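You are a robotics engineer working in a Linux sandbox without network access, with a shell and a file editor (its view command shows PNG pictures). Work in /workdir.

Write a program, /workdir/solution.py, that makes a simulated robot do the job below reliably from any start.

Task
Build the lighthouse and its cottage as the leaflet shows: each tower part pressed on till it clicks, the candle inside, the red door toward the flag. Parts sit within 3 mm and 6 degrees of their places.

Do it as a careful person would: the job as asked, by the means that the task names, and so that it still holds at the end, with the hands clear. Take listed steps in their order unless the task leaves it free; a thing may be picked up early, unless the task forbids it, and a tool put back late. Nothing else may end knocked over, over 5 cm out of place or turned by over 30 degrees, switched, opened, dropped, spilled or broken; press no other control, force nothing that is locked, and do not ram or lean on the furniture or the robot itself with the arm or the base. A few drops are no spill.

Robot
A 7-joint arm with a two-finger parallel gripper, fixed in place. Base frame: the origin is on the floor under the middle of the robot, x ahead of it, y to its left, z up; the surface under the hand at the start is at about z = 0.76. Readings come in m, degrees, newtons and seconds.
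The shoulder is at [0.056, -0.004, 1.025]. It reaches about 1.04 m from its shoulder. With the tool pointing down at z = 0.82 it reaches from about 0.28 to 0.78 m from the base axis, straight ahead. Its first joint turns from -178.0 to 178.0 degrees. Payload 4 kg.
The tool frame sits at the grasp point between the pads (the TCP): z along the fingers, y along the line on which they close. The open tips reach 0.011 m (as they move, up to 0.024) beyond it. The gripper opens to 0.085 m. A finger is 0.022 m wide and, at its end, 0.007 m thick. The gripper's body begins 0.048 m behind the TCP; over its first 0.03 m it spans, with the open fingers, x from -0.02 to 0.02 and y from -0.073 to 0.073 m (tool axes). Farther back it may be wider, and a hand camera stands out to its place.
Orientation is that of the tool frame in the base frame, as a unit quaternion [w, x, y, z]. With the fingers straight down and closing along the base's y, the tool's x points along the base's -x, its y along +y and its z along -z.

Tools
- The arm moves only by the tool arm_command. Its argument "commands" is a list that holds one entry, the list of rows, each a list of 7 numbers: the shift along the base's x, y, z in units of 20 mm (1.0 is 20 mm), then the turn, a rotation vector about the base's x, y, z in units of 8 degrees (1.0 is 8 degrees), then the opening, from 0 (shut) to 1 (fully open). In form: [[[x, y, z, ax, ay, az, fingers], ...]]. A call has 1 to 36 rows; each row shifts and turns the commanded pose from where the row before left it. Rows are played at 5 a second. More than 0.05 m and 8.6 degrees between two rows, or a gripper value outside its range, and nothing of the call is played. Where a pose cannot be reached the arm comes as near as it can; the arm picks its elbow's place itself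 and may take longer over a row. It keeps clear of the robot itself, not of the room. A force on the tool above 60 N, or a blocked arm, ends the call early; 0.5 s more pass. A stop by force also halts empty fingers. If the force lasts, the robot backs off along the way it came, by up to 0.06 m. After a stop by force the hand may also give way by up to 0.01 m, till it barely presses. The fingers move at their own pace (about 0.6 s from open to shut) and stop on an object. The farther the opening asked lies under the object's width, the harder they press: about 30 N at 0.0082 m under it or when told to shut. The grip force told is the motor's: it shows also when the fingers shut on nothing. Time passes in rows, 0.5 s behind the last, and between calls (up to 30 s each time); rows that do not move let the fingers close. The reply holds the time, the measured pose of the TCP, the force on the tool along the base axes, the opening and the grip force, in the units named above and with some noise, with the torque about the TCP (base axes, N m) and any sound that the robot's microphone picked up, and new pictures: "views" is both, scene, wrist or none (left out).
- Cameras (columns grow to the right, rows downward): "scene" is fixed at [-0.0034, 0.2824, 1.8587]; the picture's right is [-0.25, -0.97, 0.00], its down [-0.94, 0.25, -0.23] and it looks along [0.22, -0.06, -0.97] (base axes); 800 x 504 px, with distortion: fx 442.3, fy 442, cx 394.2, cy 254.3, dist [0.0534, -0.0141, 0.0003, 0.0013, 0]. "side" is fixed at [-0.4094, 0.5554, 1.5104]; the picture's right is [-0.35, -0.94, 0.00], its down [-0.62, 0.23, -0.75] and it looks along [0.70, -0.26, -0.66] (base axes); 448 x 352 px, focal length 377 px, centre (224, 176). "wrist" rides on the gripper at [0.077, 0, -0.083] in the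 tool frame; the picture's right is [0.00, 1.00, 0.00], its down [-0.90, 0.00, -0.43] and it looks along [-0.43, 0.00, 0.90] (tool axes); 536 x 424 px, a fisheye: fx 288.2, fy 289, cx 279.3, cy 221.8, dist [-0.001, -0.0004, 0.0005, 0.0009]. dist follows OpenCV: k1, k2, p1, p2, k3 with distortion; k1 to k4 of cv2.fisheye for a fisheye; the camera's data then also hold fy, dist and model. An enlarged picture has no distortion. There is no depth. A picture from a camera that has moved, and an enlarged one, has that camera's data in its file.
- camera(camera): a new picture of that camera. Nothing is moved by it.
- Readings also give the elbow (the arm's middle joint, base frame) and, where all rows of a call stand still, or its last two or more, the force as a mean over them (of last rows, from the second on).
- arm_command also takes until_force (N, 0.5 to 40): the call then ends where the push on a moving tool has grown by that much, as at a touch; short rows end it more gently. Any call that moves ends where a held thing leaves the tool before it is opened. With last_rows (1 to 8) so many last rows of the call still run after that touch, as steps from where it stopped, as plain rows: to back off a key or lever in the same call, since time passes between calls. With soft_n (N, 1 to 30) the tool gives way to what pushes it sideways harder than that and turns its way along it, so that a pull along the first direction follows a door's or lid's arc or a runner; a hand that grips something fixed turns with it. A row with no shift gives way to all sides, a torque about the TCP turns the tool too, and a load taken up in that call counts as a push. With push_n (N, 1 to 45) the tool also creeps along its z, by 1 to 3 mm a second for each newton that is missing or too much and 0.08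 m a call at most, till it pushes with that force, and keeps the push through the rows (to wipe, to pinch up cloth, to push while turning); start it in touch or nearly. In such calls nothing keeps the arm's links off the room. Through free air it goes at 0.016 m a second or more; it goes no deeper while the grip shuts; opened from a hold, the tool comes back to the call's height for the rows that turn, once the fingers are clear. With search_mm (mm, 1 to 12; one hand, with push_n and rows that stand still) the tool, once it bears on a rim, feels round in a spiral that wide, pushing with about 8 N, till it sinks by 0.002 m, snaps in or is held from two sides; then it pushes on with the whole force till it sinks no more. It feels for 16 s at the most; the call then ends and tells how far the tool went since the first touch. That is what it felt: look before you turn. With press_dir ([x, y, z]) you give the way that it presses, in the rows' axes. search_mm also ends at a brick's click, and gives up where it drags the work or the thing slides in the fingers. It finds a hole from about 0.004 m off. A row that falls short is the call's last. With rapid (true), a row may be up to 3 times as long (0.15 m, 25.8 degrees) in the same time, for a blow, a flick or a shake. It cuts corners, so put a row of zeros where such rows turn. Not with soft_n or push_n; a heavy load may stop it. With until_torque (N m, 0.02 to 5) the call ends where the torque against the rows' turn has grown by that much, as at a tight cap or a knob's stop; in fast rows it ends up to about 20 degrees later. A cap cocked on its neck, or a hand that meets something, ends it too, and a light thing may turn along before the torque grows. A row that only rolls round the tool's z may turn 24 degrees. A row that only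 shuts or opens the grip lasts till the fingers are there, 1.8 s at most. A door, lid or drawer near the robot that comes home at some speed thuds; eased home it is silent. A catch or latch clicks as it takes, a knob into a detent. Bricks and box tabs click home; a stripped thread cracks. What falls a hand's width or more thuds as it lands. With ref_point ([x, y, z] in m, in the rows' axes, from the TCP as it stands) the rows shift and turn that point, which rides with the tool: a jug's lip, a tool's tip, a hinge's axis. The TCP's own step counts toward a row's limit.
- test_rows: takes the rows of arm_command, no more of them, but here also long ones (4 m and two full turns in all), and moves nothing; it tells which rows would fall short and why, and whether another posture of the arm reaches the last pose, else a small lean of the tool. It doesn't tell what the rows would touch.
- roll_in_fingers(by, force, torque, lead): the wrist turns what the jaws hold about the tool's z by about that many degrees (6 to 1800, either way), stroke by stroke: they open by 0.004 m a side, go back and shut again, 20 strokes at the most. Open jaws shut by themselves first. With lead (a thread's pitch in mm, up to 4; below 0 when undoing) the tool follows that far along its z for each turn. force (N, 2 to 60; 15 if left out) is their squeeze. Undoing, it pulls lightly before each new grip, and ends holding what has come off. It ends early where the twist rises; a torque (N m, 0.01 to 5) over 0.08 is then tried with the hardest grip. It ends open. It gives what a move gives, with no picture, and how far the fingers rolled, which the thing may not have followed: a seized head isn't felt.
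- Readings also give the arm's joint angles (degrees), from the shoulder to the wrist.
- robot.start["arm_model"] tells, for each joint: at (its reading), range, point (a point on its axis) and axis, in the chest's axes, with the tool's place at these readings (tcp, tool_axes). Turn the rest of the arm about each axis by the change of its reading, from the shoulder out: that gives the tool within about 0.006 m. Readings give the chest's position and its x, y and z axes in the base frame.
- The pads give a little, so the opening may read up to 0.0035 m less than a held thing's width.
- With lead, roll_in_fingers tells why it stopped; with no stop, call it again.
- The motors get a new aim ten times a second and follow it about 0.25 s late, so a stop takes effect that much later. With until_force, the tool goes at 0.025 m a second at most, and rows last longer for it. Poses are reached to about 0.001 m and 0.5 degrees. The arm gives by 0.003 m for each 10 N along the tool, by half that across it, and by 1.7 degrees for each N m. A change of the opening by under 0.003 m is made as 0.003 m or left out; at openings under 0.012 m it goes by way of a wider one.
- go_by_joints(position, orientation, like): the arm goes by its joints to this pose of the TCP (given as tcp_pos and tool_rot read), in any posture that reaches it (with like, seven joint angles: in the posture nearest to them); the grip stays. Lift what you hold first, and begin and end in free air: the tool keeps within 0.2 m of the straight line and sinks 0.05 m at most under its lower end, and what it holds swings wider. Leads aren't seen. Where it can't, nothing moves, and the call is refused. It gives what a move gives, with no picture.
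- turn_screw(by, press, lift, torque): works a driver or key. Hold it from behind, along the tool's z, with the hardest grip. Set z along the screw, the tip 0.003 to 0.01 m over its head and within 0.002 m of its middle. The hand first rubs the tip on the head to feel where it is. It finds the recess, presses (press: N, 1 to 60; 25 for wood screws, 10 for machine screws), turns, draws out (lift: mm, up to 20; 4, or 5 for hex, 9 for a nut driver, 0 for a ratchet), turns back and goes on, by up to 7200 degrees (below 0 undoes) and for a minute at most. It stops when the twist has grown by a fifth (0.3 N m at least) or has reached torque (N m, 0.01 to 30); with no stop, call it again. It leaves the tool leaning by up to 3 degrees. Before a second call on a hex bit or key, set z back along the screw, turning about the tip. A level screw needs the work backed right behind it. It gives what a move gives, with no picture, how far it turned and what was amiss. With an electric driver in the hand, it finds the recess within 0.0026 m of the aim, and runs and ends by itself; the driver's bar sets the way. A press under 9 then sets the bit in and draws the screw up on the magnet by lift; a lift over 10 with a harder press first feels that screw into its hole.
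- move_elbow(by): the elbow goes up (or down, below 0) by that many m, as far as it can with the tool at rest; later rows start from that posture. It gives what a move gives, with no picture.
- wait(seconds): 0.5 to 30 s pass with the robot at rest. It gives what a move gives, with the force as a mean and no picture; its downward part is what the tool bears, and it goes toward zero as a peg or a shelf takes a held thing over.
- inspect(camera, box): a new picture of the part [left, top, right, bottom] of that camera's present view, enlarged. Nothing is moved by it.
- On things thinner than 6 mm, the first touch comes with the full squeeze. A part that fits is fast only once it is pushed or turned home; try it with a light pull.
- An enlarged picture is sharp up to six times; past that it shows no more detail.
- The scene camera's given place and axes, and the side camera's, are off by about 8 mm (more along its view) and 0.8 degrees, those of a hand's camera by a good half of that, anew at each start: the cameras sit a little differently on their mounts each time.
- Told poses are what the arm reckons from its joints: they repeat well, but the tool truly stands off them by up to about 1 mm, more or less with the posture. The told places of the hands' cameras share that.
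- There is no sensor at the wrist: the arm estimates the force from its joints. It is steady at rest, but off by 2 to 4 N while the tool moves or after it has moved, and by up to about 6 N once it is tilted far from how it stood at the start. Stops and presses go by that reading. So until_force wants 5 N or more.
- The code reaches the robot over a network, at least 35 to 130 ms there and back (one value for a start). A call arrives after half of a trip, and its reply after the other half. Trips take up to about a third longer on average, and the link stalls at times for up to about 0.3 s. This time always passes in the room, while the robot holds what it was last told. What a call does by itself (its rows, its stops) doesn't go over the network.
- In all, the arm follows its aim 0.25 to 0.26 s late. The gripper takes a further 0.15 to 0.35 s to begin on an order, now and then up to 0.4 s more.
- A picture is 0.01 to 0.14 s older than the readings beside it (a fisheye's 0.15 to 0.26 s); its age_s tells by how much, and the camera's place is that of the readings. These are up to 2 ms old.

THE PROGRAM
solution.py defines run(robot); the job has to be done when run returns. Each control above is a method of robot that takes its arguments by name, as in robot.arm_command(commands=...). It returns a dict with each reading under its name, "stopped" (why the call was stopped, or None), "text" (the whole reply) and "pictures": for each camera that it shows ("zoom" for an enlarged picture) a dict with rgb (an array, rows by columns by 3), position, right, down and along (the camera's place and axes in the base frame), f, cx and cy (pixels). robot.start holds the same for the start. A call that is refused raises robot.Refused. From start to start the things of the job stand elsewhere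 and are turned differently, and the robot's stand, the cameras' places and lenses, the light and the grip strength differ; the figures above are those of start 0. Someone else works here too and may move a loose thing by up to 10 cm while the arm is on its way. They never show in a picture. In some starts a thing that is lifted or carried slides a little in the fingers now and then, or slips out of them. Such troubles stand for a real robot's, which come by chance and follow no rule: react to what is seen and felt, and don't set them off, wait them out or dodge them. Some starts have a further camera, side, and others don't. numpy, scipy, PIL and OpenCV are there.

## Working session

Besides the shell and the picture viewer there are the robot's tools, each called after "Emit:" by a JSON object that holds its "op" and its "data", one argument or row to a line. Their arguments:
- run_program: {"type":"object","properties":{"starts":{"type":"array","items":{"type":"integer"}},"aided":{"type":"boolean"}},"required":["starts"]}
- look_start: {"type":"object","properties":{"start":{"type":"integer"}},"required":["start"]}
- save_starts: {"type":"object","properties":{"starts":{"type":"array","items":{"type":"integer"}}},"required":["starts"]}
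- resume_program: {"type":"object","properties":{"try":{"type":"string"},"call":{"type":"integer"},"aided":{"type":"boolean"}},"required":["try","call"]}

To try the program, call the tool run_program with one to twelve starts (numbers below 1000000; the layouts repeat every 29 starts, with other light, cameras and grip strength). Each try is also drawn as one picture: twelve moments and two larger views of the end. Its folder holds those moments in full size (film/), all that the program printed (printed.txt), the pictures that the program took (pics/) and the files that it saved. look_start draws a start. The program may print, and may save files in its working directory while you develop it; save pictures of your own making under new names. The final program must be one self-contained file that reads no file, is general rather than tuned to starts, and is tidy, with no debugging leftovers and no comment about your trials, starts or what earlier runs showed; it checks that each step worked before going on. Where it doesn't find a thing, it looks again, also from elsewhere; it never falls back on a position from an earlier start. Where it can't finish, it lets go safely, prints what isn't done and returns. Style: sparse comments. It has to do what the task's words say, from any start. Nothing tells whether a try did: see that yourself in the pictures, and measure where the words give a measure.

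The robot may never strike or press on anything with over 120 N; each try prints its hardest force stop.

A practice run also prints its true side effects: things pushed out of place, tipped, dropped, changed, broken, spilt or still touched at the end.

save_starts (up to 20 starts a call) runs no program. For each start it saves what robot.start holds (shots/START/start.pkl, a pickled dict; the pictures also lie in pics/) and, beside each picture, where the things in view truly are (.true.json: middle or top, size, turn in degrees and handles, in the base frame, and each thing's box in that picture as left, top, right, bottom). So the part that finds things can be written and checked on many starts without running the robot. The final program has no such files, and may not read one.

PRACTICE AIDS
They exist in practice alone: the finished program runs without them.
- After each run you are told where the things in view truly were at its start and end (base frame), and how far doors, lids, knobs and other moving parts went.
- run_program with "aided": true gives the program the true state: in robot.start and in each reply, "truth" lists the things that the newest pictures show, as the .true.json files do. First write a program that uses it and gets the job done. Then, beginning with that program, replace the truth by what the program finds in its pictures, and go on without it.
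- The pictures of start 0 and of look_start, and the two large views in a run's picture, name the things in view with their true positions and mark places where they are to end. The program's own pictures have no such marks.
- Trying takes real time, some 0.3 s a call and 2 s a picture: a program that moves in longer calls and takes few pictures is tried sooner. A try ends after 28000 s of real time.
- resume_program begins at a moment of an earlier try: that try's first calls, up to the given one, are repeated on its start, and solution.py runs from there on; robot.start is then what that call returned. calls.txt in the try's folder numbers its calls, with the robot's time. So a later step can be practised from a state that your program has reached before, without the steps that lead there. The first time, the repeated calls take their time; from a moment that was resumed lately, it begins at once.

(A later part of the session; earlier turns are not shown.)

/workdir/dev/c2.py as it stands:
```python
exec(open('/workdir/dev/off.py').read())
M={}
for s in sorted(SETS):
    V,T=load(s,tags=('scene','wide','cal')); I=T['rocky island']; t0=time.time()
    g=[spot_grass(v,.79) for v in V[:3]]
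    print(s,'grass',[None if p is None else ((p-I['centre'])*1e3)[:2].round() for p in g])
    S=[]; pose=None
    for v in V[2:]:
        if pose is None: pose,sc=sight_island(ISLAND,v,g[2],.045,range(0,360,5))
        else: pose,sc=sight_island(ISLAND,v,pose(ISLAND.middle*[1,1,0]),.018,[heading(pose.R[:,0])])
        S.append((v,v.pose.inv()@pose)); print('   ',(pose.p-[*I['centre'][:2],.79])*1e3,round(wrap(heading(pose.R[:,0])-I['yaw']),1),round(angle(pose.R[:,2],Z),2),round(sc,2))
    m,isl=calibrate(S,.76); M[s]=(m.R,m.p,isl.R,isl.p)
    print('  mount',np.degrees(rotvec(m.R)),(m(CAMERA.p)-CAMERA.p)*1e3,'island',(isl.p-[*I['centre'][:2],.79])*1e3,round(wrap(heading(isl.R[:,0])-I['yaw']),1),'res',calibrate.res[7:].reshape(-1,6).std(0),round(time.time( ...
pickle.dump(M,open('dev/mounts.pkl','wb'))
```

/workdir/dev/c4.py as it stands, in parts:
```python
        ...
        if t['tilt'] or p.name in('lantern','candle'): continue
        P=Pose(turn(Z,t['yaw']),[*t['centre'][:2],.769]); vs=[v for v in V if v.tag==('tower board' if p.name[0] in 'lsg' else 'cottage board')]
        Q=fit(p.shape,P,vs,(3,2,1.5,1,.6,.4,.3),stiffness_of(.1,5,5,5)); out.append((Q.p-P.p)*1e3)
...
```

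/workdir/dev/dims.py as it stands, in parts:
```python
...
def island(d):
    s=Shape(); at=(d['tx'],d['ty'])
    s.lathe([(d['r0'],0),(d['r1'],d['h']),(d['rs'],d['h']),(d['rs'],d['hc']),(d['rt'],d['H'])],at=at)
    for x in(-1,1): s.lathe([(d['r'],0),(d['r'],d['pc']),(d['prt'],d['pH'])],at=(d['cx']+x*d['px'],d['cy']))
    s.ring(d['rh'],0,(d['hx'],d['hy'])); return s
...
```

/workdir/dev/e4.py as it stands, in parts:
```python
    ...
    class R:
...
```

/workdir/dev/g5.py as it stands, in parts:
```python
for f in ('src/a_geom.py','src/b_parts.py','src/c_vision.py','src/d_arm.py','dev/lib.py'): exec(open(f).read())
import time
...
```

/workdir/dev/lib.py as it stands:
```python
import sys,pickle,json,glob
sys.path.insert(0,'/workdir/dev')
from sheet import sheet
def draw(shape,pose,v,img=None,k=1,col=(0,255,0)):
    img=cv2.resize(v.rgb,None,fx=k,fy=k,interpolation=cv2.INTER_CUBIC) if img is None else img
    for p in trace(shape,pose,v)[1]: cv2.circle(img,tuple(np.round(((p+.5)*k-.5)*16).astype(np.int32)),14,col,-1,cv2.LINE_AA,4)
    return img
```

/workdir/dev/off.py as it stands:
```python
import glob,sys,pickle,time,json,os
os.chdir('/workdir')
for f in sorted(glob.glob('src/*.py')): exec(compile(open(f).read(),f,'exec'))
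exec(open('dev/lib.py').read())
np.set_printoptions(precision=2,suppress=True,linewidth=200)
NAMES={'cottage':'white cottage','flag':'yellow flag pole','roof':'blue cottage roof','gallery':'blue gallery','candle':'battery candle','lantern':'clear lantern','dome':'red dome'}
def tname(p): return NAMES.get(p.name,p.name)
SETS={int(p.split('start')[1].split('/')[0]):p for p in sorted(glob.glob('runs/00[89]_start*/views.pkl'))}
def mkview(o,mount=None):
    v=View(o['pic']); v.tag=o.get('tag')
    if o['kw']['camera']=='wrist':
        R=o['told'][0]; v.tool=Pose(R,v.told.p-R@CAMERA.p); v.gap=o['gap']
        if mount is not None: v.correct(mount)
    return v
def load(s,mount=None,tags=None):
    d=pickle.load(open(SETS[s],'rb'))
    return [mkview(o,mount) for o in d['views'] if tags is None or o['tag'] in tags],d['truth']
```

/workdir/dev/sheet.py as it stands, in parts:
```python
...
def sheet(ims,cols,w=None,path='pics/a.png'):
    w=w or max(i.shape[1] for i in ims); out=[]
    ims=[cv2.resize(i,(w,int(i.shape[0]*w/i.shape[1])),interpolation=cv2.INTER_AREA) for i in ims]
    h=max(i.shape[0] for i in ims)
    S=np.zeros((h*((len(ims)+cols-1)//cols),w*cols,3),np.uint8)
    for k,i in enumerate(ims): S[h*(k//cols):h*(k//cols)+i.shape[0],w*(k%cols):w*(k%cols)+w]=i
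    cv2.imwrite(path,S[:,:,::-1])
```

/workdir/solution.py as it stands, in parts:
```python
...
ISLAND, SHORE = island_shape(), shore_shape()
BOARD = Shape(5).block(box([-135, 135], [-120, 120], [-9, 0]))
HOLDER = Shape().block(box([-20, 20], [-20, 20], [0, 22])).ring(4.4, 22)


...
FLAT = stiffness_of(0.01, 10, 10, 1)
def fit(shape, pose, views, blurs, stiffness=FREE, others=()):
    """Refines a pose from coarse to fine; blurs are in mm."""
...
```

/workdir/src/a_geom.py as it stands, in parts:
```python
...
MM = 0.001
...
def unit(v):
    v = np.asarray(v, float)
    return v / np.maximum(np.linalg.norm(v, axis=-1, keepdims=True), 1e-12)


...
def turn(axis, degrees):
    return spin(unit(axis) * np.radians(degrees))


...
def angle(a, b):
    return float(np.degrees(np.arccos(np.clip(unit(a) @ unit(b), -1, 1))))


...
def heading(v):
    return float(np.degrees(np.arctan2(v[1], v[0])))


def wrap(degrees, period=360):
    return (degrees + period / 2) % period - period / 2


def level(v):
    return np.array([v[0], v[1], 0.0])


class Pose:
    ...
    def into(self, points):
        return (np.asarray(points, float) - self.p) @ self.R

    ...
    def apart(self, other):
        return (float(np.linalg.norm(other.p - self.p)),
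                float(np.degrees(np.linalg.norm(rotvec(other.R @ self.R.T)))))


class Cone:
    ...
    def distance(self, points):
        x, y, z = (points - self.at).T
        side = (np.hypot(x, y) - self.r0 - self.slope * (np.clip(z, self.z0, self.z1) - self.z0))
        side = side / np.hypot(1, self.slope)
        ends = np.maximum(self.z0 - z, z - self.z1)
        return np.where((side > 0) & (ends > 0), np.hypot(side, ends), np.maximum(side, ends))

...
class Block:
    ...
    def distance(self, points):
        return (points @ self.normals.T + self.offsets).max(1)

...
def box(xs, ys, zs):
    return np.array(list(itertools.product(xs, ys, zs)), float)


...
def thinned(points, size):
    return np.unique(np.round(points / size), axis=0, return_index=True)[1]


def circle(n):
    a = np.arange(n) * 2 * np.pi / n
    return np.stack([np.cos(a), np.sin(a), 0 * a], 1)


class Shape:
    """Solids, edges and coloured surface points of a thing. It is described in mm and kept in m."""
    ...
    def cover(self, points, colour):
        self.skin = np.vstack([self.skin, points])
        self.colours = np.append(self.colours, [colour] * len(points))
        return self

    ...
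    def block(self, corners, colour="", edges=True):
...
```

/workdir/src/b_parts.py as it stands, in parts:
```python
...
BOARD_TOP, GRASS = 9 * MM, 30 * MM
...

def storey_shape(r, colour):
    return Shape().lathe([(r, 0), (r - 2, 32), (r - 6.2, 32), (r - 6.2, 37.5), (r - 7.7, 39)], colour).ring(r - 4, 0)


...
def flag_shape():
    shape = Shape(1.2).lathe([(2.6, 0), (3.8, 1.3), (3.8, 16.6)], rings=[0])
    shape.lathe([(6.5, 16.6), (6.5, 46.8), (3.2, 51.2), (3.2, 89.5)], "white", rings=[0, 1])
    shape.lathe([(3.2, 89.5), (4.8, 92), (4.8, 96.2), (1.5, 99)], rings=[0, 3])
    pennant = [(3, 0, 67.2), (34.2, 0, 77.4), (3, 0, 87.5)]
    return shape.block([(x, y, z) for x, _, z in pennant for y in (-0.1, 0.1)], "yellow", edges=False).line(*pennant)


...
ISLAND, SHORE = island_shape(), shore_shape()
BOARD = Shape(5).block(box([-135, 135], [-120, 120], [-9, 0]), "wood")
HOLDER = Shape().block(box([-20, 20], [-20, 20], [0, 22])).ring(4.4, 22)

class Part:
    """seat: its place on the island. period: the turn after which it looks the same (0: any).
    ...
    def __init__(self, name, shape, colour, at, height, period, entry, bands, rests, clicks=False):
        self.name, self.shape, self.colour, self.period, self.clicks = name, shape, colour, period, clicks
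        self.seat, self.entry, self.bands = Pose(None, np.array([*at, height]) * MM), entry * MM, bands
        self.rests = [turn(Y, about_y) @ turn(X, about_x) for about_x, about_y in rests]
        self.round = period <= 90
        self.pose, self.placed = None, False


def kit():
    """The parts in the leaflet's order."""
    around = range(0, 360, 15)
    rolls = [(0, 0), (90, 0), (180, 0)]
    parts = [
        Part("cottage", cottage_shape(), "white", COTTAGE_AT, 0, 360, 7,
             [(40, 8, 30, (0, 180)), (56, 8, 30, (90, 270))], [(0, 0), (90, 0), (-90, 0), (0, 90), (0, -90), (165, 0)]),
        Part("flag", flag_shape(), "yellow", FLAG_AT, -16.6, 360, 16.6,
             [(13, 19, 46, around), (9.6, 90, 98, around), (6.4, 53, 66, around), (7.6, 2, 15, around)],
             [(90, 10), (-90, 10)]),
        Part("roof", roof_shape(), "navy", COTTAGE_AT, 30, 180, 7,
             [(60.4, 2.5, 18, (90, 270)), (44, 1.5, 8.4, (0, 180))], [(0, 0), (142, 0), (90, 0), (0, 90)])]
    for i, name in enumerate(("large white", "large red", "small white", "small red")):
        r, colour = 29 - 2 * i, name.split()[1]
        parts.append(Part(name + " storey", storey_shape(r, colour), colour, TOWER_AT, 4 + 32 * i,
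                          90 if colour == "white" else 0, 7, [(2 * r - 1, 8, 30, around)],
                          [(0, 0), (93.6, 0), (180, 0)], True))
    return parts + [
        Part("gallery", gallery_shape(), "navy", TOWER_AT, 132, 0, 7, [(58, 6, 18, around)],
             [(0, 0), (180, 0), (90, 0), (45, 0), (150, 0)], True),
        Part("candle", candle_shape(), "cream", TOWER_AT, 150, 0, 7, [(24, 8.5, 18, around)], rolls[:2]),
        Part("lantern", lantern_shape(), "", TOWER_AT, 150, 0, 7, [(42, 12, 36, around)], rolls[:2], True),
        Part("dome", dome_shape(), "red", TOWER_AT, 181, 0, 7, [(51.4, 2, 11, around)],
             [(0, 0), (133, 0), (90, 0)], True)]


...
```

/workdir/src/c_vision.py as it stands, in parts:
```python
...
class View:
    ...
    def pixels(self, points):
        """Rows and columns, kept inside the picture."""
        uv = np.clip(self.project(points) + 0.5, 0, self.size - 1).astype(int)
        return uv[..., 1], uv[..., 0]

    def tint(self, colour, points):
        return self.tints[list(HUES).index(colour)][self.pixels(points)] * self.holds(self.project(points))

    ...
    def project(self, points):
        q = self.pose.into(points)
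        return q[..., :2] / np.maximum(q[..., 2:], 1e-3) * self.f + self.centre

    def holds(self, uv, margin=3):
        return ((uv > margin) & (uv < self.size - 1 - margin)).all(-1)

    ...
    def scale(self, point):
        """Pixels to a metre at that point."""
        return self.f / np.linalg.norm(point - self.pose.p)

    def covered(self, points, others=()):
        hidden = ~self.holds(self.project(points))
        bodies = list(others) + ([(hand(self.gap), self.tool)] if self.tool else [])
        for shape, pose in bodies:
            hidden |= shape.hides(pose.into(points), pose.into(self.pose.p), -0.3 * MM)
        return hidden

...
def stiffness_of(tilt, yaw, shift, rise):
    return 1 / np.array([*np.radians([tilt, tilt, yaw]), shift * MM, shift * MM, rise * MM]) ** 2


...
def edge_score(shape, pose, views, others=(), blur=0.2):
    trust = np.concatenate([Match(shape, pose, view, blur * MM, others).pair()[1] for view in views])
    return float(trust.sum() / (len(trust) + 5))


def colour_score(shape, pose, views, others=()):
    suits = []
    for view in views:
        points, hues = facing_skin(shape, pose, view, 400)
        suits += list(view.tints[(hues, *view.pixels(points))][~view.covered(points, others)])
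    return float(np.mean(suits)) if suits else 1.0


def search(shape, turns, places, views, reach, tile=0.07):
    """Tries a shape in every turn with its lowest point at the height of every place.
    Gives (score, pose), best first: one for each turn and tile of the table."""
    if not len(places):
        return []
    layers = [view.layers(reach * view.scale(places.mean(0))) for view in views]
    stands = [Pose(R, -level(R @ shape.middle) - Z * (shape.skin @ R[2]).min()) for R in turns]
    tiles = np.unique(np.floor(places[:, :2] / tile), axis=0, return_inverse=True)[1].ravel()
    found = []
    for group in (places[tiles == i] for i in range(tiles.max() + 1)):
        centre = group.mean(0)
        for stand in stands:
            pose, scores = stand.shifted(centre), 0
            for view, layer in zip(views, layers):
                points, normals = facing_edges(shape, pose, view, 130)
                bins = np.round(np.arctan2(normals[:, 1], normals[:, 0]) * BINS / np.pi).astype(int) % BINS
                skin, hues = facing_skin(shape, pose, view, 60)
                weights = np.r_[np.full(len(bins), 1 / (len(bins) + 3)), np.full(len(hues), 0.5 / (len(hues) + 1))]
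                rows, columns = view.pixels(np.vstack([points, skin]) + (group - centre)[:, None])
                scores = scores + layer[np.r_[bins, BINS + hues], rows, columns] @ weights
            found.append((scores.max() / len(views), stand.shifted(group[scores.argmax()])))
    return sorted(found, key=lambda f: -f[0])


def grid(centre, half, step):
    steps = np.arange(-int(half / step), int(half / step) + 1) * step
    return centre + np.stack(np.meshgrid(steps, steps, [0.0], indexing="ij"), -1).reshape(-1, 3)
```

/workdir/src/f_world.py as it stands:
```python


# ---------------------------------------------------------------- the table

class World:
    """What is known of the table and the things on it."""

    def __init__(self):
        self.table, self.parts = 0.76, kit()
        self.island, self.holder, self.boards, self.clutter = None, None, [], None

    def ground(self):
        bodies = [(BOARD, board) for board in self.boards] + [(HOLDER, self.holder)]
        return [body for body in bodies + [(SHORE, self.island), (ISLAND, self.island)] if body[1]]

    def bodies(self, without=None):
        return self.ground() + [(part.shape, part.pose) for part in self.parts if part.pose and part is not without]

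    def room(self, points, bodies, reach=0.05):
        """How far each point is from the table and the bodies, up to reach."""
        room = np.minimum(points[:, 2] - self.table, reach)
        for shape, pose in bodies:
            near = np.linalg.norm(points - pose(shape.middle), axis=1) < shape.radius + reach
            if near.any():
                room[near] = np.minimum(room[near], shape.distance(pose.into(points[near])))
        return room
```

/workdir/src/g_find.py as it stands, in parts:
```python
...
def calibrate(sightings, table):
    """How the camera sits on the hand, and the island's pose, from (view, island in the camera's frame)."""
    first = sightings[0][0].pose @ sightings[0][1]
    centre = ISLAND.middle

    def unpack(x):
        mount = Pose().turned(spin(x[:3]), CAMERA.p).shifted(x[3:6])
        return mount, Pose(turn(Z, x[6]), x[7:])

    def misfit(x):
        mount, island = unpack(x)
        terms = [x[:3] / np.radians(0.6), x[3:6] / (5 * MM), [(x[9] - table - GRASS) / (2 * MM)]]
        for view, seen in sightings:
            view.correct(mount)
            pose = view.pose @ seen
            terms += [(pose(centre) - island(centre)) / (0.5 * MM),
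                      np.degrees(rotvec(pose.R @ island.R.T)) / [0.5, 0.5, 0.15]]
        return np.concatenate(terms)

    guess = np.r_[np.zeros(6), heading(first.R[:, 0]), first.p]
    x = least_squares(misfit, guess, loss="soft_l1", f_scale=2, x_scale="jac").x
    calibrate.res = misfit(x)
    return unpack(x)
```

View /workdir/pics/a.png

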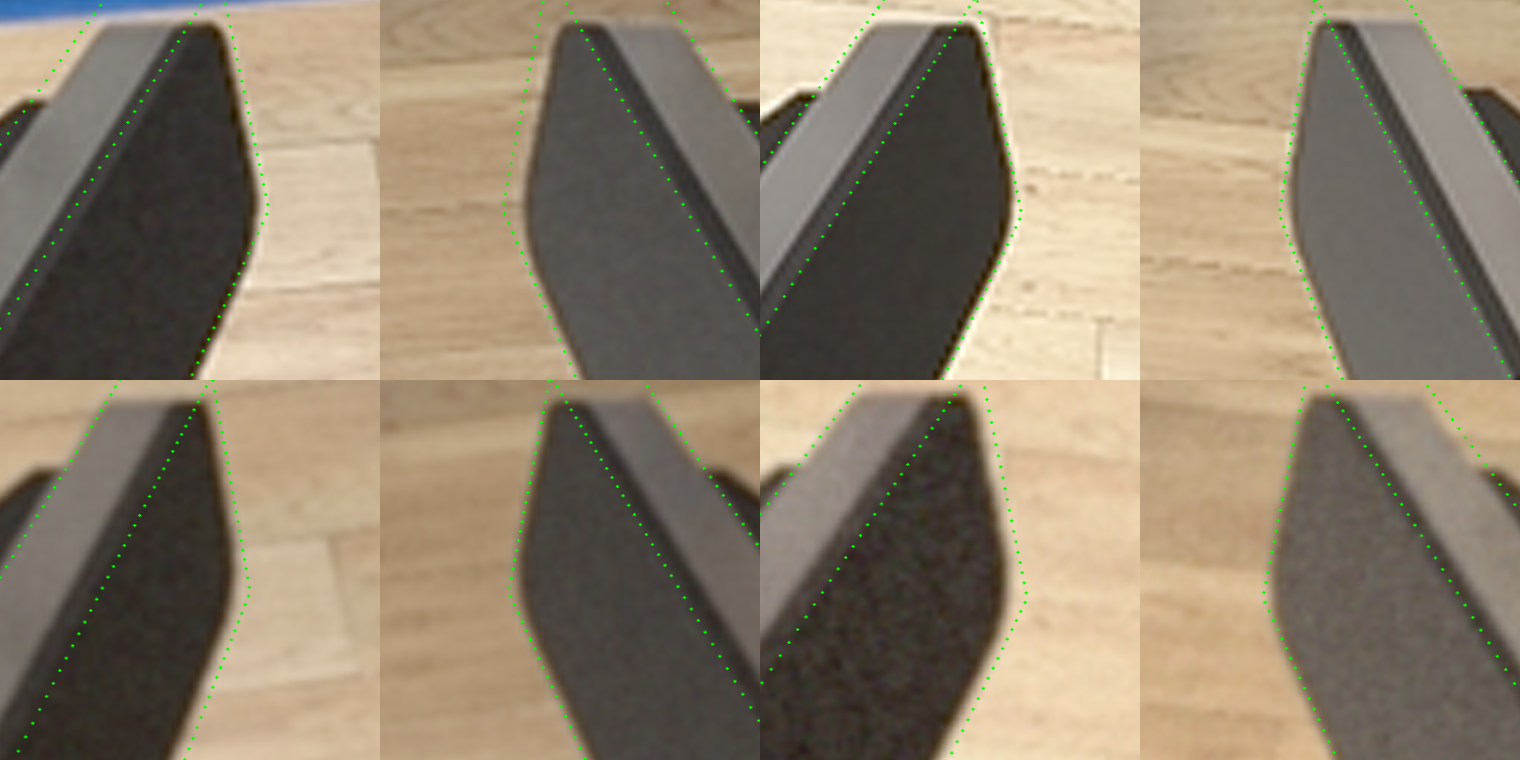

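```bash
cd /workdir && python3 - <<'EOF'
p='src/g_find.py'
s=open(p).read()
s=s.replace("    calibrate.res = misfit(x)\n","")
s+='''

def spot_boards(views, near, table):
    """The rough poses of the wooden boards that lie on the cloth round a point."""
    places = grid(level(near) + Z * table, 0.6, 0.01)
    places = places[np.max([view.tint("wood", places) for view in views], 0) > 0.3]
    boards = []
    for score, pose in search(BOARD_ON_CLOTH, [turn(Z, yaw) for yaw in range(0, 180, 6)], places, views, 0.01, 0.25):
        if all(np.linalg.norm(pose.p - other.p) > 0.22 for _, other in boards):
            boards.append((score, pose))
    return boards[:2]


def appraise(shape, pose, views, others=()):
    """From 0 to 1: how well the views bear out that the shape is there."""
    blur = 0.7 / min(view.scale(pose.p) for view in views) / MM
    return edge_score(shape, pose, views, others, blur) * (0.3 + 0.7 * colour_score(shape, pose, views, others))


def distinct(found, shape, most):
    """The first few of (score, pose) that differ clearly from each other."""
    kept, probe = [], shape.middle + np.outer([-1, 1], Z * shape.radius)
    for score, pose in found:
        if len(kept) < most and all(np.abs(pose(probe) - other(probe)).max() > 0.3 * shape.radius
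                                    or not shape.round and pose.apart(other)[1] > 25 for other in kept):
            kept.append(pose)
    return kept


def sightings_of(part, views, centre, half, world):
    """The likely poses of a part round a point, as (score, pose)."""
    shape, others = part.shape, world.placed()
    places = grid(centre, half, 3 * MM)
    places[:, 2] = world.floor(places)
    likely = world.clear_of_clutter(places + Z * 0.02) > -0.02
    if part.colour:
        around = places[:, None] + np.array([[0, 0, 0.01], [0, 0, 0.025], *circle(6) * part.core + Z * 0.01])
        for view in views:
            likely &= (view.tint(part.colour, around).max(1) > 0.5) | ~view.holds(view.project(places))
    likely &= np.any([view.holds(view.project(places)) for view in views], 0)
    found = []
    for pose in distinct(search(shape, part.turns(), places[likely], views, 3 * MM), shape, 10):
        pose = fit(shape, pose, views, (3, 2, 2, 1.5, 1, 1, 0.7, 0.5), others=others)
        hover = abs(world.room(pose(shape.skin), world.ground() + others).min())
        found.append((appraise(shape, pose, views, others) * np.exp(-(hover / 0.012) ** 4), pose))
    return sorted(found, key=lambda f: -f[0])
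'''
open(p,'w').write(s)

p='src/f_world.py'
s=open(p).read()
s=s.replace('''    def room(self''','''    def placed(self):
        return [(part.shape, part.pose) for part in self.parts if part.placed]

    def floor(self, points):
        """The likely height of the ground under each point."""
        on_island = SHORE.distance(self.island.into(points) * [1, 1, 0] - Z * MM) < 0
        return self.table + np.where(on_island, GRASS, 0.7 * BOARD_TOP)

    def clear_of_clutter(self, points):
        return np.ones(len(points))

    def room(self''')
open(p,'w').write(s)

p='src/b_parts.py'
s=open(p).read()
s=s.replace('''BOARD = Shape(5).block(box([-135, 135], [-120, 120], [-9, 0]), "wood")
''','''BOARD = Shape(5).block(box([-135, 135], [-120, 120], [-9, 0]))
BOARD_ON_CLOTH = board_on_cloth()
''')
s=s.replace('''def storey_shape''','''def board_on_cloth():
    shape = Shape(8).block(box([-135, 135], [-120, 120], [-9, 0]))
    points = box(np.arange(-160, 161, 20), np.arange(-145, 146, 20.7), [0])
    out = (np.abs(points[:, :2]) - [135, 120]).max(1)
    return shape.cover(points[out < -10] * MM, "wood").cover(points[out > 10] * MM, "cloth")


def storey_shape''')
s=s.replace('''        self.round = period <= 90
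        self.pose, self.placed = None, False
''','''        self.round = shape.round = period <= 90
        self.core = 0.012 if name == "flag" else 0.004
        self.pose, self.placed = None, False

    def turns(self):
        """The ways it may lie on the table, also leaning on an edge."""
        leans = [turn(axis, 20) @ self.rests[0] for axis in circle(8)] if self.stands() else []
        yaws = np.linspace(0, 360, 2 * int(350 * self.shape.radius) + 2, endpoint=False)
        turns = [turn(Z, yaw) @ R for R in self.rests + leans for yaw in (yaws[:1] if self.round and any(R is l for l in leans) else yaws)]
        looks = [np.r_[R[:, 2], R[:, 0] if self.name == "flag" else np.outer(R[:, 0], R[:, 0]).ravel() * (not self.round)] for R in turns]
        return [turns[i] for i in thinned(np.array(looks), 0.013)]

    def stands(self):
        return self.rests[0][2, 2] > 0.99
''')
s=s.replace('''Part("flag", flag_shape(), "yellow"''','''Part("flag", flag_shape(), "white"''')
open(p,'w').write(s)
EOF
sed -i 's/calibrate.res\[7:\].reshape(-1,6).std(0),//' dev/c2.py
cat > dev/c6.py <<'EOF'
exec(open('/workdir/dev/off.py').read())
M=pickle.load(open('dev/mounts.pkl','rb')); B={}
for s in sorted(SETS):
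    m=Pose(*M[s][:2]); V,T=load(s,m,('scene','wide','tower board','cottage board')); isl=Pose(*M[s][2:]); t0=time.time()
    bs=spot_boards(V[:2],isl.p,.76); t1=time.time(); B[s]=[]
    for sc,b in sorted(bs,key=lambda b:b[1].p[0]):
        n='tower board' if b.p[1]>.42 else 'cottage board'; vs=[v for v in V if v.tag==n]
        q=fit(BOARD,Pose(b.R,[*b.p[:2],.769]),vs,(10,8,6,4,3,2,1,1),stiffness_of(.01,10,20,2)); B[s].append((q.R,q.p))
        t=T.get(n); print(s,n[:5],round(sc,2),((q.p-b.p)*1e3).round(),round(wrap(heading(q.R[:,0])-heading(b.R[:,0]))),round(edge_score(BOARD,q,vs,blur=.8),2),t and (((q.p-t['centre'])*1e3).round(1),round(wrap(heading(q.R[:,0])-t['yaw'],180),1)),round(t1-t0,1))
pickle.dump(B,open('dev/boards.pkl','wb'))
print([(p.name,len(p.turns())) for p in kit()])
EOF
python3 dev/c6.py
```

```text
0 tower 0.72 [-9. 11.  1.] -4 0.72 (array([-0.1,  0. ,  5.5]), -0.0) 2.3
0 cotta 0.99 [ 9. -4.  1.] 3 0.82 (array([ 0.8,  0.5, -5.1]), -0.3) 2.3
3 tower 0.86 [-1. -2. -0.] 1 0.73 (array([ 0. , -0.3,  4.8]), 0.2) 1.9
3 cotta 0.8 [-9. -6. -0.] -3 0.77 (array([ 0.9, -0.7, -6.1]), -0.0) 1.9
6 tower 0.74 [-8.  3. -0.] 1 0.71 (array([-0.9,  0.1,  4.9]), -0.0) 1.7
6 cotta 0.72 [-21.  25.  -0.] 1 0.79 (array([-0.4,  0.4, -6.4]), -0.4) 1.7
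9 tower 0.85 [ 7.  5. -0.] -3 0.71 (array([1.8, 0.3, 4.7]), 0.4) 2.0
9 cotta 0.87 [ 3. -0. -0.] 3 0.79 (array([ 1.9, -0.1, -6.4]), 0.4) 2.0
10 tower 0.94 [-3.  3. -1.] 2 0.71 (array([-0.5, -2.9,  4.3]), 0.1) 1.8
10 cotta 0.7 [-10.   0.   0.] -3 0.73 (array([-1.7, -2. , -5.9]), -0.2) 1.8
11 tower 0.58 [ 5. 16.  1.] 3 0.46 (array([-22.3,   0.8,   5.9]), 90.0) 1.7
11 cotta 0.7 [ 3. 21. -0.] 3 0.76 (array([-0.2,  0.5, -6.1]), -0.0) 1.7
13 tower 0.74 [-13.  13.   1.] -3 0.75 (array([0.9, 1. , 5.7]), -0.1) 1.6
13 cotta 0.77 [-19.   6.   1.] -3 0.72 (array([ 0.1, -0.7, -5.4]), -0.1) 1.6
14 tower 0.77 [ 1. -2. -1.] 3 0.45 (array([-26. , -26. ,   4.4]), 0.1) 1.8
14 cotta 0.86 [10.  4. -0.] 2 0.74 (array([ 1.3,  1.2, -6.3]), 0.1) 1.8
16 tower 0.77 [-2.  2.  1.] 2 0.74 (array([-0.5,  0.7,  5.8]), -0.2) 2.0
16 cotta 0.77 [ 23. -22.   0.] -3 0.73 (array([-0.4,  1.5, -5.8]), -0.0) 2.0
19 tower 0.97 [-2.  8. -0.] 1 0.78 (array([-0. ,  0.1,  4.8]), -0.0) 1.3
19 cotta 0.84 [ 3. -0. -0.] -1 0.73 (array([-0.2,  0.3, -6. ]), 0.6) 1.3
[('cottage', 210), ('flag', 76), ('roof', 210), ('large white storey', 36), ('large red storey', 34), ('small white storey', 34), ('small red storey', 32), ('gallery', 76), ('candle', 25), ('lantern', 29), ('dome', 57)]
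```

```bash
cd /workdir && cat >> src/g_find.py <<'EOF'


def sight_flat(shape, views, near, spread, yaws, reach):
    """The pose of a thing that lies flat with its foot at the height of a point, and the score."""
    found = search(shape, [turn(Z, yaw) for yaw in yaws], grid(near, spread, reach), views, reach, 1)
    poses = [fit(shape, pose, views, reach / MM * np.array([1, 0.7, 0.5, 0.3, 0.2]), FLAT) for _, pose in found[:5]]
    return max(((edge_score(shape, pose, views, blur=0.6), pose) for pose in poses), key=lambda f: f[0])
EOF
cat > dev/c6.py <<'EOF'
exec(open('/workdir/dev/off.py').read())
M=pickle.load(open('dev/mounts.pkl','rb')); B={}
for s in sorted(SETS):
    m=Pose(*M[s][:2]); V,T=load(s,m,('scene','wide','tower board','cottage board')); isl=Pose(*M[s][2:]); t0=time.time()
    bs=spot_boards(V[:2],isl.p,.76); t1=time.time(); B[s]=[]
    for sc,b in sorted(bs,key=lambda b:b[1].p[0]):
        n='tower board' if b.p[1]>.42 else 'cottage board'; vs=[v for v in V if v.tag==n]
        sc2,q=sight_flat(BOARD_ON_CLOTH,vs,level(b.p)+Z*.76,.05,heading(b.R[:,0])+np.add.outer([0,90],[-8,-4,0,4,8]).ravel(),.005); B[s].append((q.R,q.p))
        hs,h=sight_flat(HOLDER,vs,q.p,.125,[heading(q.R[:,0])],.003)
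        t=T.get(n); print(s,n[:5],round(sc,2),round(sc2,2),t and (((q.p-t['centre'])*1e3).round(1),round(wrap(heading(q.R[:,0])-t['yaw'],180),1)),round(hs,2),q.into(h.p)*1e3,round(time.time()-t1,1))
pickle.dump(B,open('dev/boards.pkl','wb'))
EOF
python3 dev/c6.py
```

```text
0 tower 0.72 0.72 (array([-0.1,  0. ,  5.4]), -0.0) 0.23 [-7.27 -5.88  0.17] 0.4
0 cotta 0.99 0.82 (array([ 0.8,  0.5, -5.2]), -0.3) 0.61 [-95.05 -74.84  -0.12] 0.7
3 tower 0.86 0.72 (array([ 0. , -0.3,  4.8]), 0.2) 0.12 [-28.44 138.26  -0.08] 0.3
3 cotta 0.8 0.76 (array([ 0.9, -0.7, -6.1]), -0.0) 0.62 [-94.89 -75.17  -1.42] 0.6
6 tower 0.74 0.71 (array([-0.9,  0.1,  5. ]), -0.0) 0.23 [-25.77 138.05   1.08] 0.3
6 cotta 0.72 0.78 (array([-0.4,  0.4, -6.3]), -0.4) 0.6 [-95.14 -75.16  -0.97] 0.6
9 tower 0.85 0.69 (array([1.8, 0.3, 4.8]), 0.4) 0.15 [ 10.54 137.64   0.49] 0.3
9 cotta 0.87 0.8 (array([ 1.9, -0.1, -6.3]), 0.4) 0.64 [-95.   -75.     0.34] 0.6
10 tower 0.94 0.71 (array([-0.5, -2.9,  4.5]), 0.1) 0.21 [43.56 97.02 -0.72] 0.3
10 cotta 0.7 0.72 (array([-1.7, -2. , -5.9]), -0.2) 0.67 [-94.91 -74.86   0.23] 0.7
11 tower 0.58 0.77 (array([-0.9,  1.2,  4.7]), -0.0) 0.21 [-30.64 140.19   0.03] 0.3
11 cotta 0.7 0.76 (array([-0.2,  0.5, -6.1]), -0.0) 0.59 [-94.91 -75.02  -0.43] 0.7
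13 tower 0.74 0.75 (array([0.9, 1. , 5.6]), -0.1) 0.21 [-33.14 139.62   0.46] 0.3
13 cotta 0.77 0.71 (array([ 0.1, -0.7, -5.5]), -0.1) 0.65 [-95.3  -75.19  -0.89] 0.7
14 tower 0.77 0.77 (array([0.6, 0.7, 4.5]), 0.2) 0.24 [ 6.45  8.16 -0.36] 0.3
14 cotta 0.86 0.74 (array([ 1.3,  1.2, -6.2]), 0.1) 0.66 [-94.62 -74.95   0.73] 0.7
16 tower 0.77 0.73 (array([-0.5,  0.7,  5.7]), -0.2) 0.19 [-5.84 -7.97 -0.34] 0.3
16 cotta 0.77 0.73 (array([-0.4,  1.5, -5.8]), -0.0) 0.57 [-95.24 -75.03  -0.8 ] 0.6
19 tower 0.97 0.78 (array([-0. ,  0.1,  4.9]), -0.0) 0.23 [60.48 24.66 -0.36] 0.3
19 cotta 0.84 0.73 (array([-0.2,  0.3, -6. ]), 0.6) 0.58 [-94.62 -75.07  -1.24] 0.7
```

```bash
cd /workdir && cat >> dev/off.py <<'EOF'
def mkworld(s):
    M=pickle.load(open('dev/mounts.pkl','rb'))[s]; B=pickle.load(open('dev/boards.pkl','rb'))[s]
    w=World(); w.island=Pose(*M[2:]); w.boards=[Pose(*b) for b in B]; b=w.boards[1]
    k=1 if b.R[0,0]>0 else -1; w.holder=b@Pose(None,[.095*k,.075*k,0]); return w,Pose(*M[:2])
EOF
cat > dev/c7.py <<'EOF'
exec(open('/workdir/dev/off.py').read())
for s in [int(a) for a in sys.argv[1:]]:
    w,m=mkworld(s); V,T=load(s,m,('tower board','cottage board')); print('==',s)
    for p in w.parts:
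        t=T[tname(p)]; line='%-12s T%2d'%(p.name[:11],t['tilt']); t0=time.time(); own=0 if ('storey' in p.name or p.name=='gallery') else 1
        for i in (own,1-own):
            vs=[v for v in V if v.tag==('tower board','cottage board')[i]]
            F=sightings_of(p,vs,w.boards[i].p,.23,w)
            good=[f for f in F if np.linalg.norm(f[1](p.shape.middle)-t['centre'])<.012 and abs(angle(f[1].R[:,2],Z)-t['tilt'])<12]; bad=[f for f in F if not any(f is g for g in good)]
            if i==own: line+=' good %.2f (e%.0f t%.0f)'%(good[0][0],1e3*np.linalg.norm(good[0][1](p.shape.middle)-t['centre']),angle(good[0][1].R[:,2],Z)) if good else ' MISSED'
            if bad: line+=' bad %.2f (e%.0f t%.0f)'%(bad[0][0],1e3*np.linalg.norm(bad[0][1](p.shape.middle)-t['centre']),angle(bad[0][1].R[:,2],Z))
        print(line,round(time.time()-t0,1),flush=True)
EOF
export OMP_NUM_THREADS=1 OPENBLAS_NUM_THREADS=1; (python3 dev/c7.py 0 19 > /tmp/a.txt 2>&1 &  python3 dev/c7.py 3 14 > /tmp/b.txt 2>&1; wait); cat /tmp/a.txt /tmp/b.txt
```

```text
== 0
cottage      T 0 good 0.52 (e3 t2) bad 0.53 (e4 t178) bad 0.32 (e553 t94) 39.5
flag         T90 good 0.45 (e2 t90) bad 0.28 (e202 t91) bad 0.27 (e482 t91) 26.6
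roof         T 0 good 0.49 (e1 t1) bad 0.29 (e5 t148) bad 0.22 (e758 t89) 10.6
large white  T 0 good 0.57 (e2 t0) bad 0.50 (e9 t171) bad 0.33 (e461 t91) 6.5
large red s  T 0 good 0.57 (e2 t0) bad 0.47 (e6 t169) bad 0.22 (e754 t16) 1.5
small white  T18 good 0.51 (e1 t19) bad 0.48 (e220 t169) bad 0.32 (e835 t93) 6.2
small red s  T 0 good 0.54 (e2 t1) bad 0.46 (e166 t169) bad 0.30 (e586 t30) 1.4
gallery      T 0 good 0.45 (e0 t3) bad 0.36 (e2 t177) bad 0.20 (e751 t89) 9.0
candle       T 0 good 0.53 (e2 t2) bad 0.20 (e10 t116) bad 0.13 (e732 t30) 5.6
lantern      T 0 good 0.43 (e5 t2) bad 0.41 (e2 t14) bad 0.54 (e521 t4) 16.7
dome         T 0 good 0.65 (e1 t0) bad 0.02 (e26 t162) bad 0.50 (e753 t173) 2.3
== 19
cottage      T 0 good 0.50 (e2 t2) bad 0.52 (e6 t179) bad 0.29 (e408 t95) 39.2
flag         T90 good 0.48 (e1 t90) bad 0.28 (e289 t84) bad 0.21 (e578 t90) 27.9
roof         T12 good 0.35 (e3 t16) bad 0.21 (e15 t97) bad 0.25 (e831 t94) 13.2
large white  T 0 good 0.54 (e2 t1) bad 0.49 (e10 t171) bad 0.33 (e492 t89) 6.5
large red s  T 0 good 0.49 (e1 t1) bad 0.42 (e11 t169) bad 0.18 (e464 t25) 1.3
small white  T16 good 0.48 (e1 t17) bad 0.42 (e193 t171) bad 0.34 (e681 t89) 6.3
small red s  T 0 good 0.49 (e2 t1) bad 0.41 (e12 t171) bad 0.28 (e557 t33) 1.2
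gallery      T 0 good 0.45 (e2 t4) bad 0.33 (e3 t172) bad 0.14 (e812 t49) 9.6
candle       T91 good 0.32 (e2 t86) bad 0.34 (e10 t8) bad 0.13 (e375 t30) 6.4
lantern      T19 good 0.38 (e2 t23) bad 0.31 (e10 t6) bad 0.55 (e712 t2) 16.5
dome         T 0 good 0.53 (e1 t1) bad 0.44 (e4 t18) bad 0.42 (e557 t32) 1.7
== 3
cottage      T 0 good 0.44 (e1 t1) bad 0.45 (e7 t179) bad 0.30 (e502 t95) 37.8
flag         T90 good 0.55 (e1 t91) bad 0.40 (e28 t91) bad 0.21 (e642 t93) 26.3
roof         T 0 good 0.45 (e1 t1) bad 0.25 (e17 t178) bad 0.22 (e768 t92) 11.7
large white  T 0 good 0.47 (e2 t0) bad 0.42 (e7 t165) bad 0.28 (e496 t94) 6.1
large red s  T 0 good 0.51 (e1 t1) bad 0.41 (e12 t170) bad 0.20 (e550 t115) 1.3
small white  T16 good 0.56 (e1 t16) bad 0.44 (e105 t167) bad 0.24 (e434 t94) 5.8
small red s  T21 good 0.43 (e1 t21) bad 0.37 (e91 t166) bad 0.22 (e637 t25) 1.3
gallery      T 0 good 0.41 (e2 t3) bad 0.29 (e3 t166) bad 0.21 (e778 t53) 9.4
candle       T 0 good 0.52 (e2 t1) bad 0.24 (e6 t74) bad 0.16 (e549 t94) 6.3
lantern      T15 good 0.48 (e1 t20) bad 0.30 (e162 t22) bad 0.48 (e350 t16) 16.6
dome         T 0 good 0.63 (e1 t1) bad 0.00 (e30 t163) bad 0.38 (e549 t170) 1.8
== 14
cottage      T 0 good 0.55 (e2 t1) bad 0.54 (e6 t179) bad 0.31 (e515 t87) 37.5
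flag         T90 good 0.52 (e3 t89) bad 0.38 (e29 t89) bad 0.23 (e565 t90) 27.2
roof         T 0 good 0.48 (e2 t1) bad 0.10 (e16 t69) bad 0.25 (e751 t91) 11.5
large white  T 0 good 0.55 (e3 t1) bad 0.47 (e5 t166) bad 0.33 (e572 t85) 6.2
large red s  T 0 good 0.54 (e1 t0) bad 0.44 (e8 t167) bad 0.22 (e677 t22) 1.4
small white  T 0 good 0.62 (e2 t1) bad 0.47 (e161 t170) bad 0.33 (e726 t87) 6.0
small red s  T23 good 0.51 (e2 t23) bad 0.46 (e111 t169) bad 0.26 (e571 t29) 1.3
gallery      T 0 good 0.49 (e1 t2) bad 0.39 (e2 t178) bad 0.20 (e757 t88) 9.2
candle       T27 good 0.46 (e2 t26) bad 0.31 (e8 t101) bad 0.25 (e552 t71) 6.7
lantern      T 0 good 0.54 (e1 t2) bad 0.47 (e6 t21) bad 0.55 (e645 t23) 17.0
dome         T 0 good 0.65 (e2 t1) bad 0.00 (e27 t176) bad 0.43 (e678 t170) 1.9
```

```bash
cd /workdir && python3 - <<'EOF'
p='src/f_world.py'
s=open(p).read()
s=s.replace('''    def clear_of_clutter(self, points):
        return np.ones(len(points))
''','''    def map_clutter(self, views):
        """Takes any large patch that no view shows as cloth, wood or grass for something to keep off."""
        places = grid(level(self.island.p) + Z * self.table, 0.9, CELL)
        side = int(np.sqrt(len(places)))
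        seen, bare = np.zeros(len(places), bool), np.zeros(len(places), bool)
        for view in views:
            shown = ~view.covered(places)
            seen |= shown
            bare |= shown & (np.max([view.tint(hue, places) for hue in ("cloth", "wood", "grass")], 0) > 0.6)
        known = self.room(places + Z * 0.006, self.ground(), 0.005) < 0.004
        strange = cv2.medianBlur((seen & ~bare & ~known).reshape(side, side).astype(np.uint8), 5)
        strange = cv2.morphologyEx(strange, cv2.MORPH_OPEN, np.ones((7, 7), np.uint8))
        outside, inside = (cv2.distanceTransform(m, cv2.DIST_L2, 5) for m in (1 - strange, strange))
        self.clutter = places[0], np.minimum(outside - inside, side) * CELL

    def clear_of_clutter(self, points):
        """How far each point is from the other things on the table, which lean back or are low."""
        if self.clutter is None:
            return np.ones(len(points))
        corner, distances = self.clutter
        cells = np.clip(np.round((points - corner)[:, :2] / CELL).astype(int), 0, len(distances) - 1)
        height = points[:, 2] - self.table
        return np.maximum(distances[tuple(cells.T)] + 0.5 * np.maximum(height - 0.08, 0), height - 0.3)
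''').replace('''class World:''','''CELL = 0.01


class World:''')
open(p,'w').write(s)
p='src/c_vision.py'
s=open(p).read()
s=s.replace("np.floor(places[:, :2] / tile)","np.round((places - places.mean(0))[:, :2] / tile)")
open(p,'w').write(s)
EOF
cat > dev/c8.py <<'EOF'
exec(open('/workdir/dev/off.py').read())
ims=[]
for s in (0,3,10,14,16,19):
    w,m=mkworld(s); V,T=load(s,m,('wide','tower board','cottage board')); w.map_clutter(V)
    mid=(w.boards[0].p+w.boards[1].p)/2; u=unit(w.boards[1].p-w.boards[0].p); wv=np.cross(Z,u)
    a,b=np.meshgrid(np.arange(-.7,.7,.002),np.arange(.35,-.3,-.002)); P=mid+a[...,None]*u+b[...,None]*wv; P[...,2]=.76
    img=np.zeros(P.shape,np.uint8)
    for v in V:
        h=v.holds(v.project(P)); img[h]=v.rgb[v.pixels(P)][h]
    d=w.clear_of_clutter(P.reshape(-1,3)).reshape(a.shape)
    img[d<0]=img[d<0]//2+np.array([120,0,120],np.uint8); ims.append(img)
sheet(ims,2)
EOF
python3 dev/c8.py
```

```text
(no output)
```

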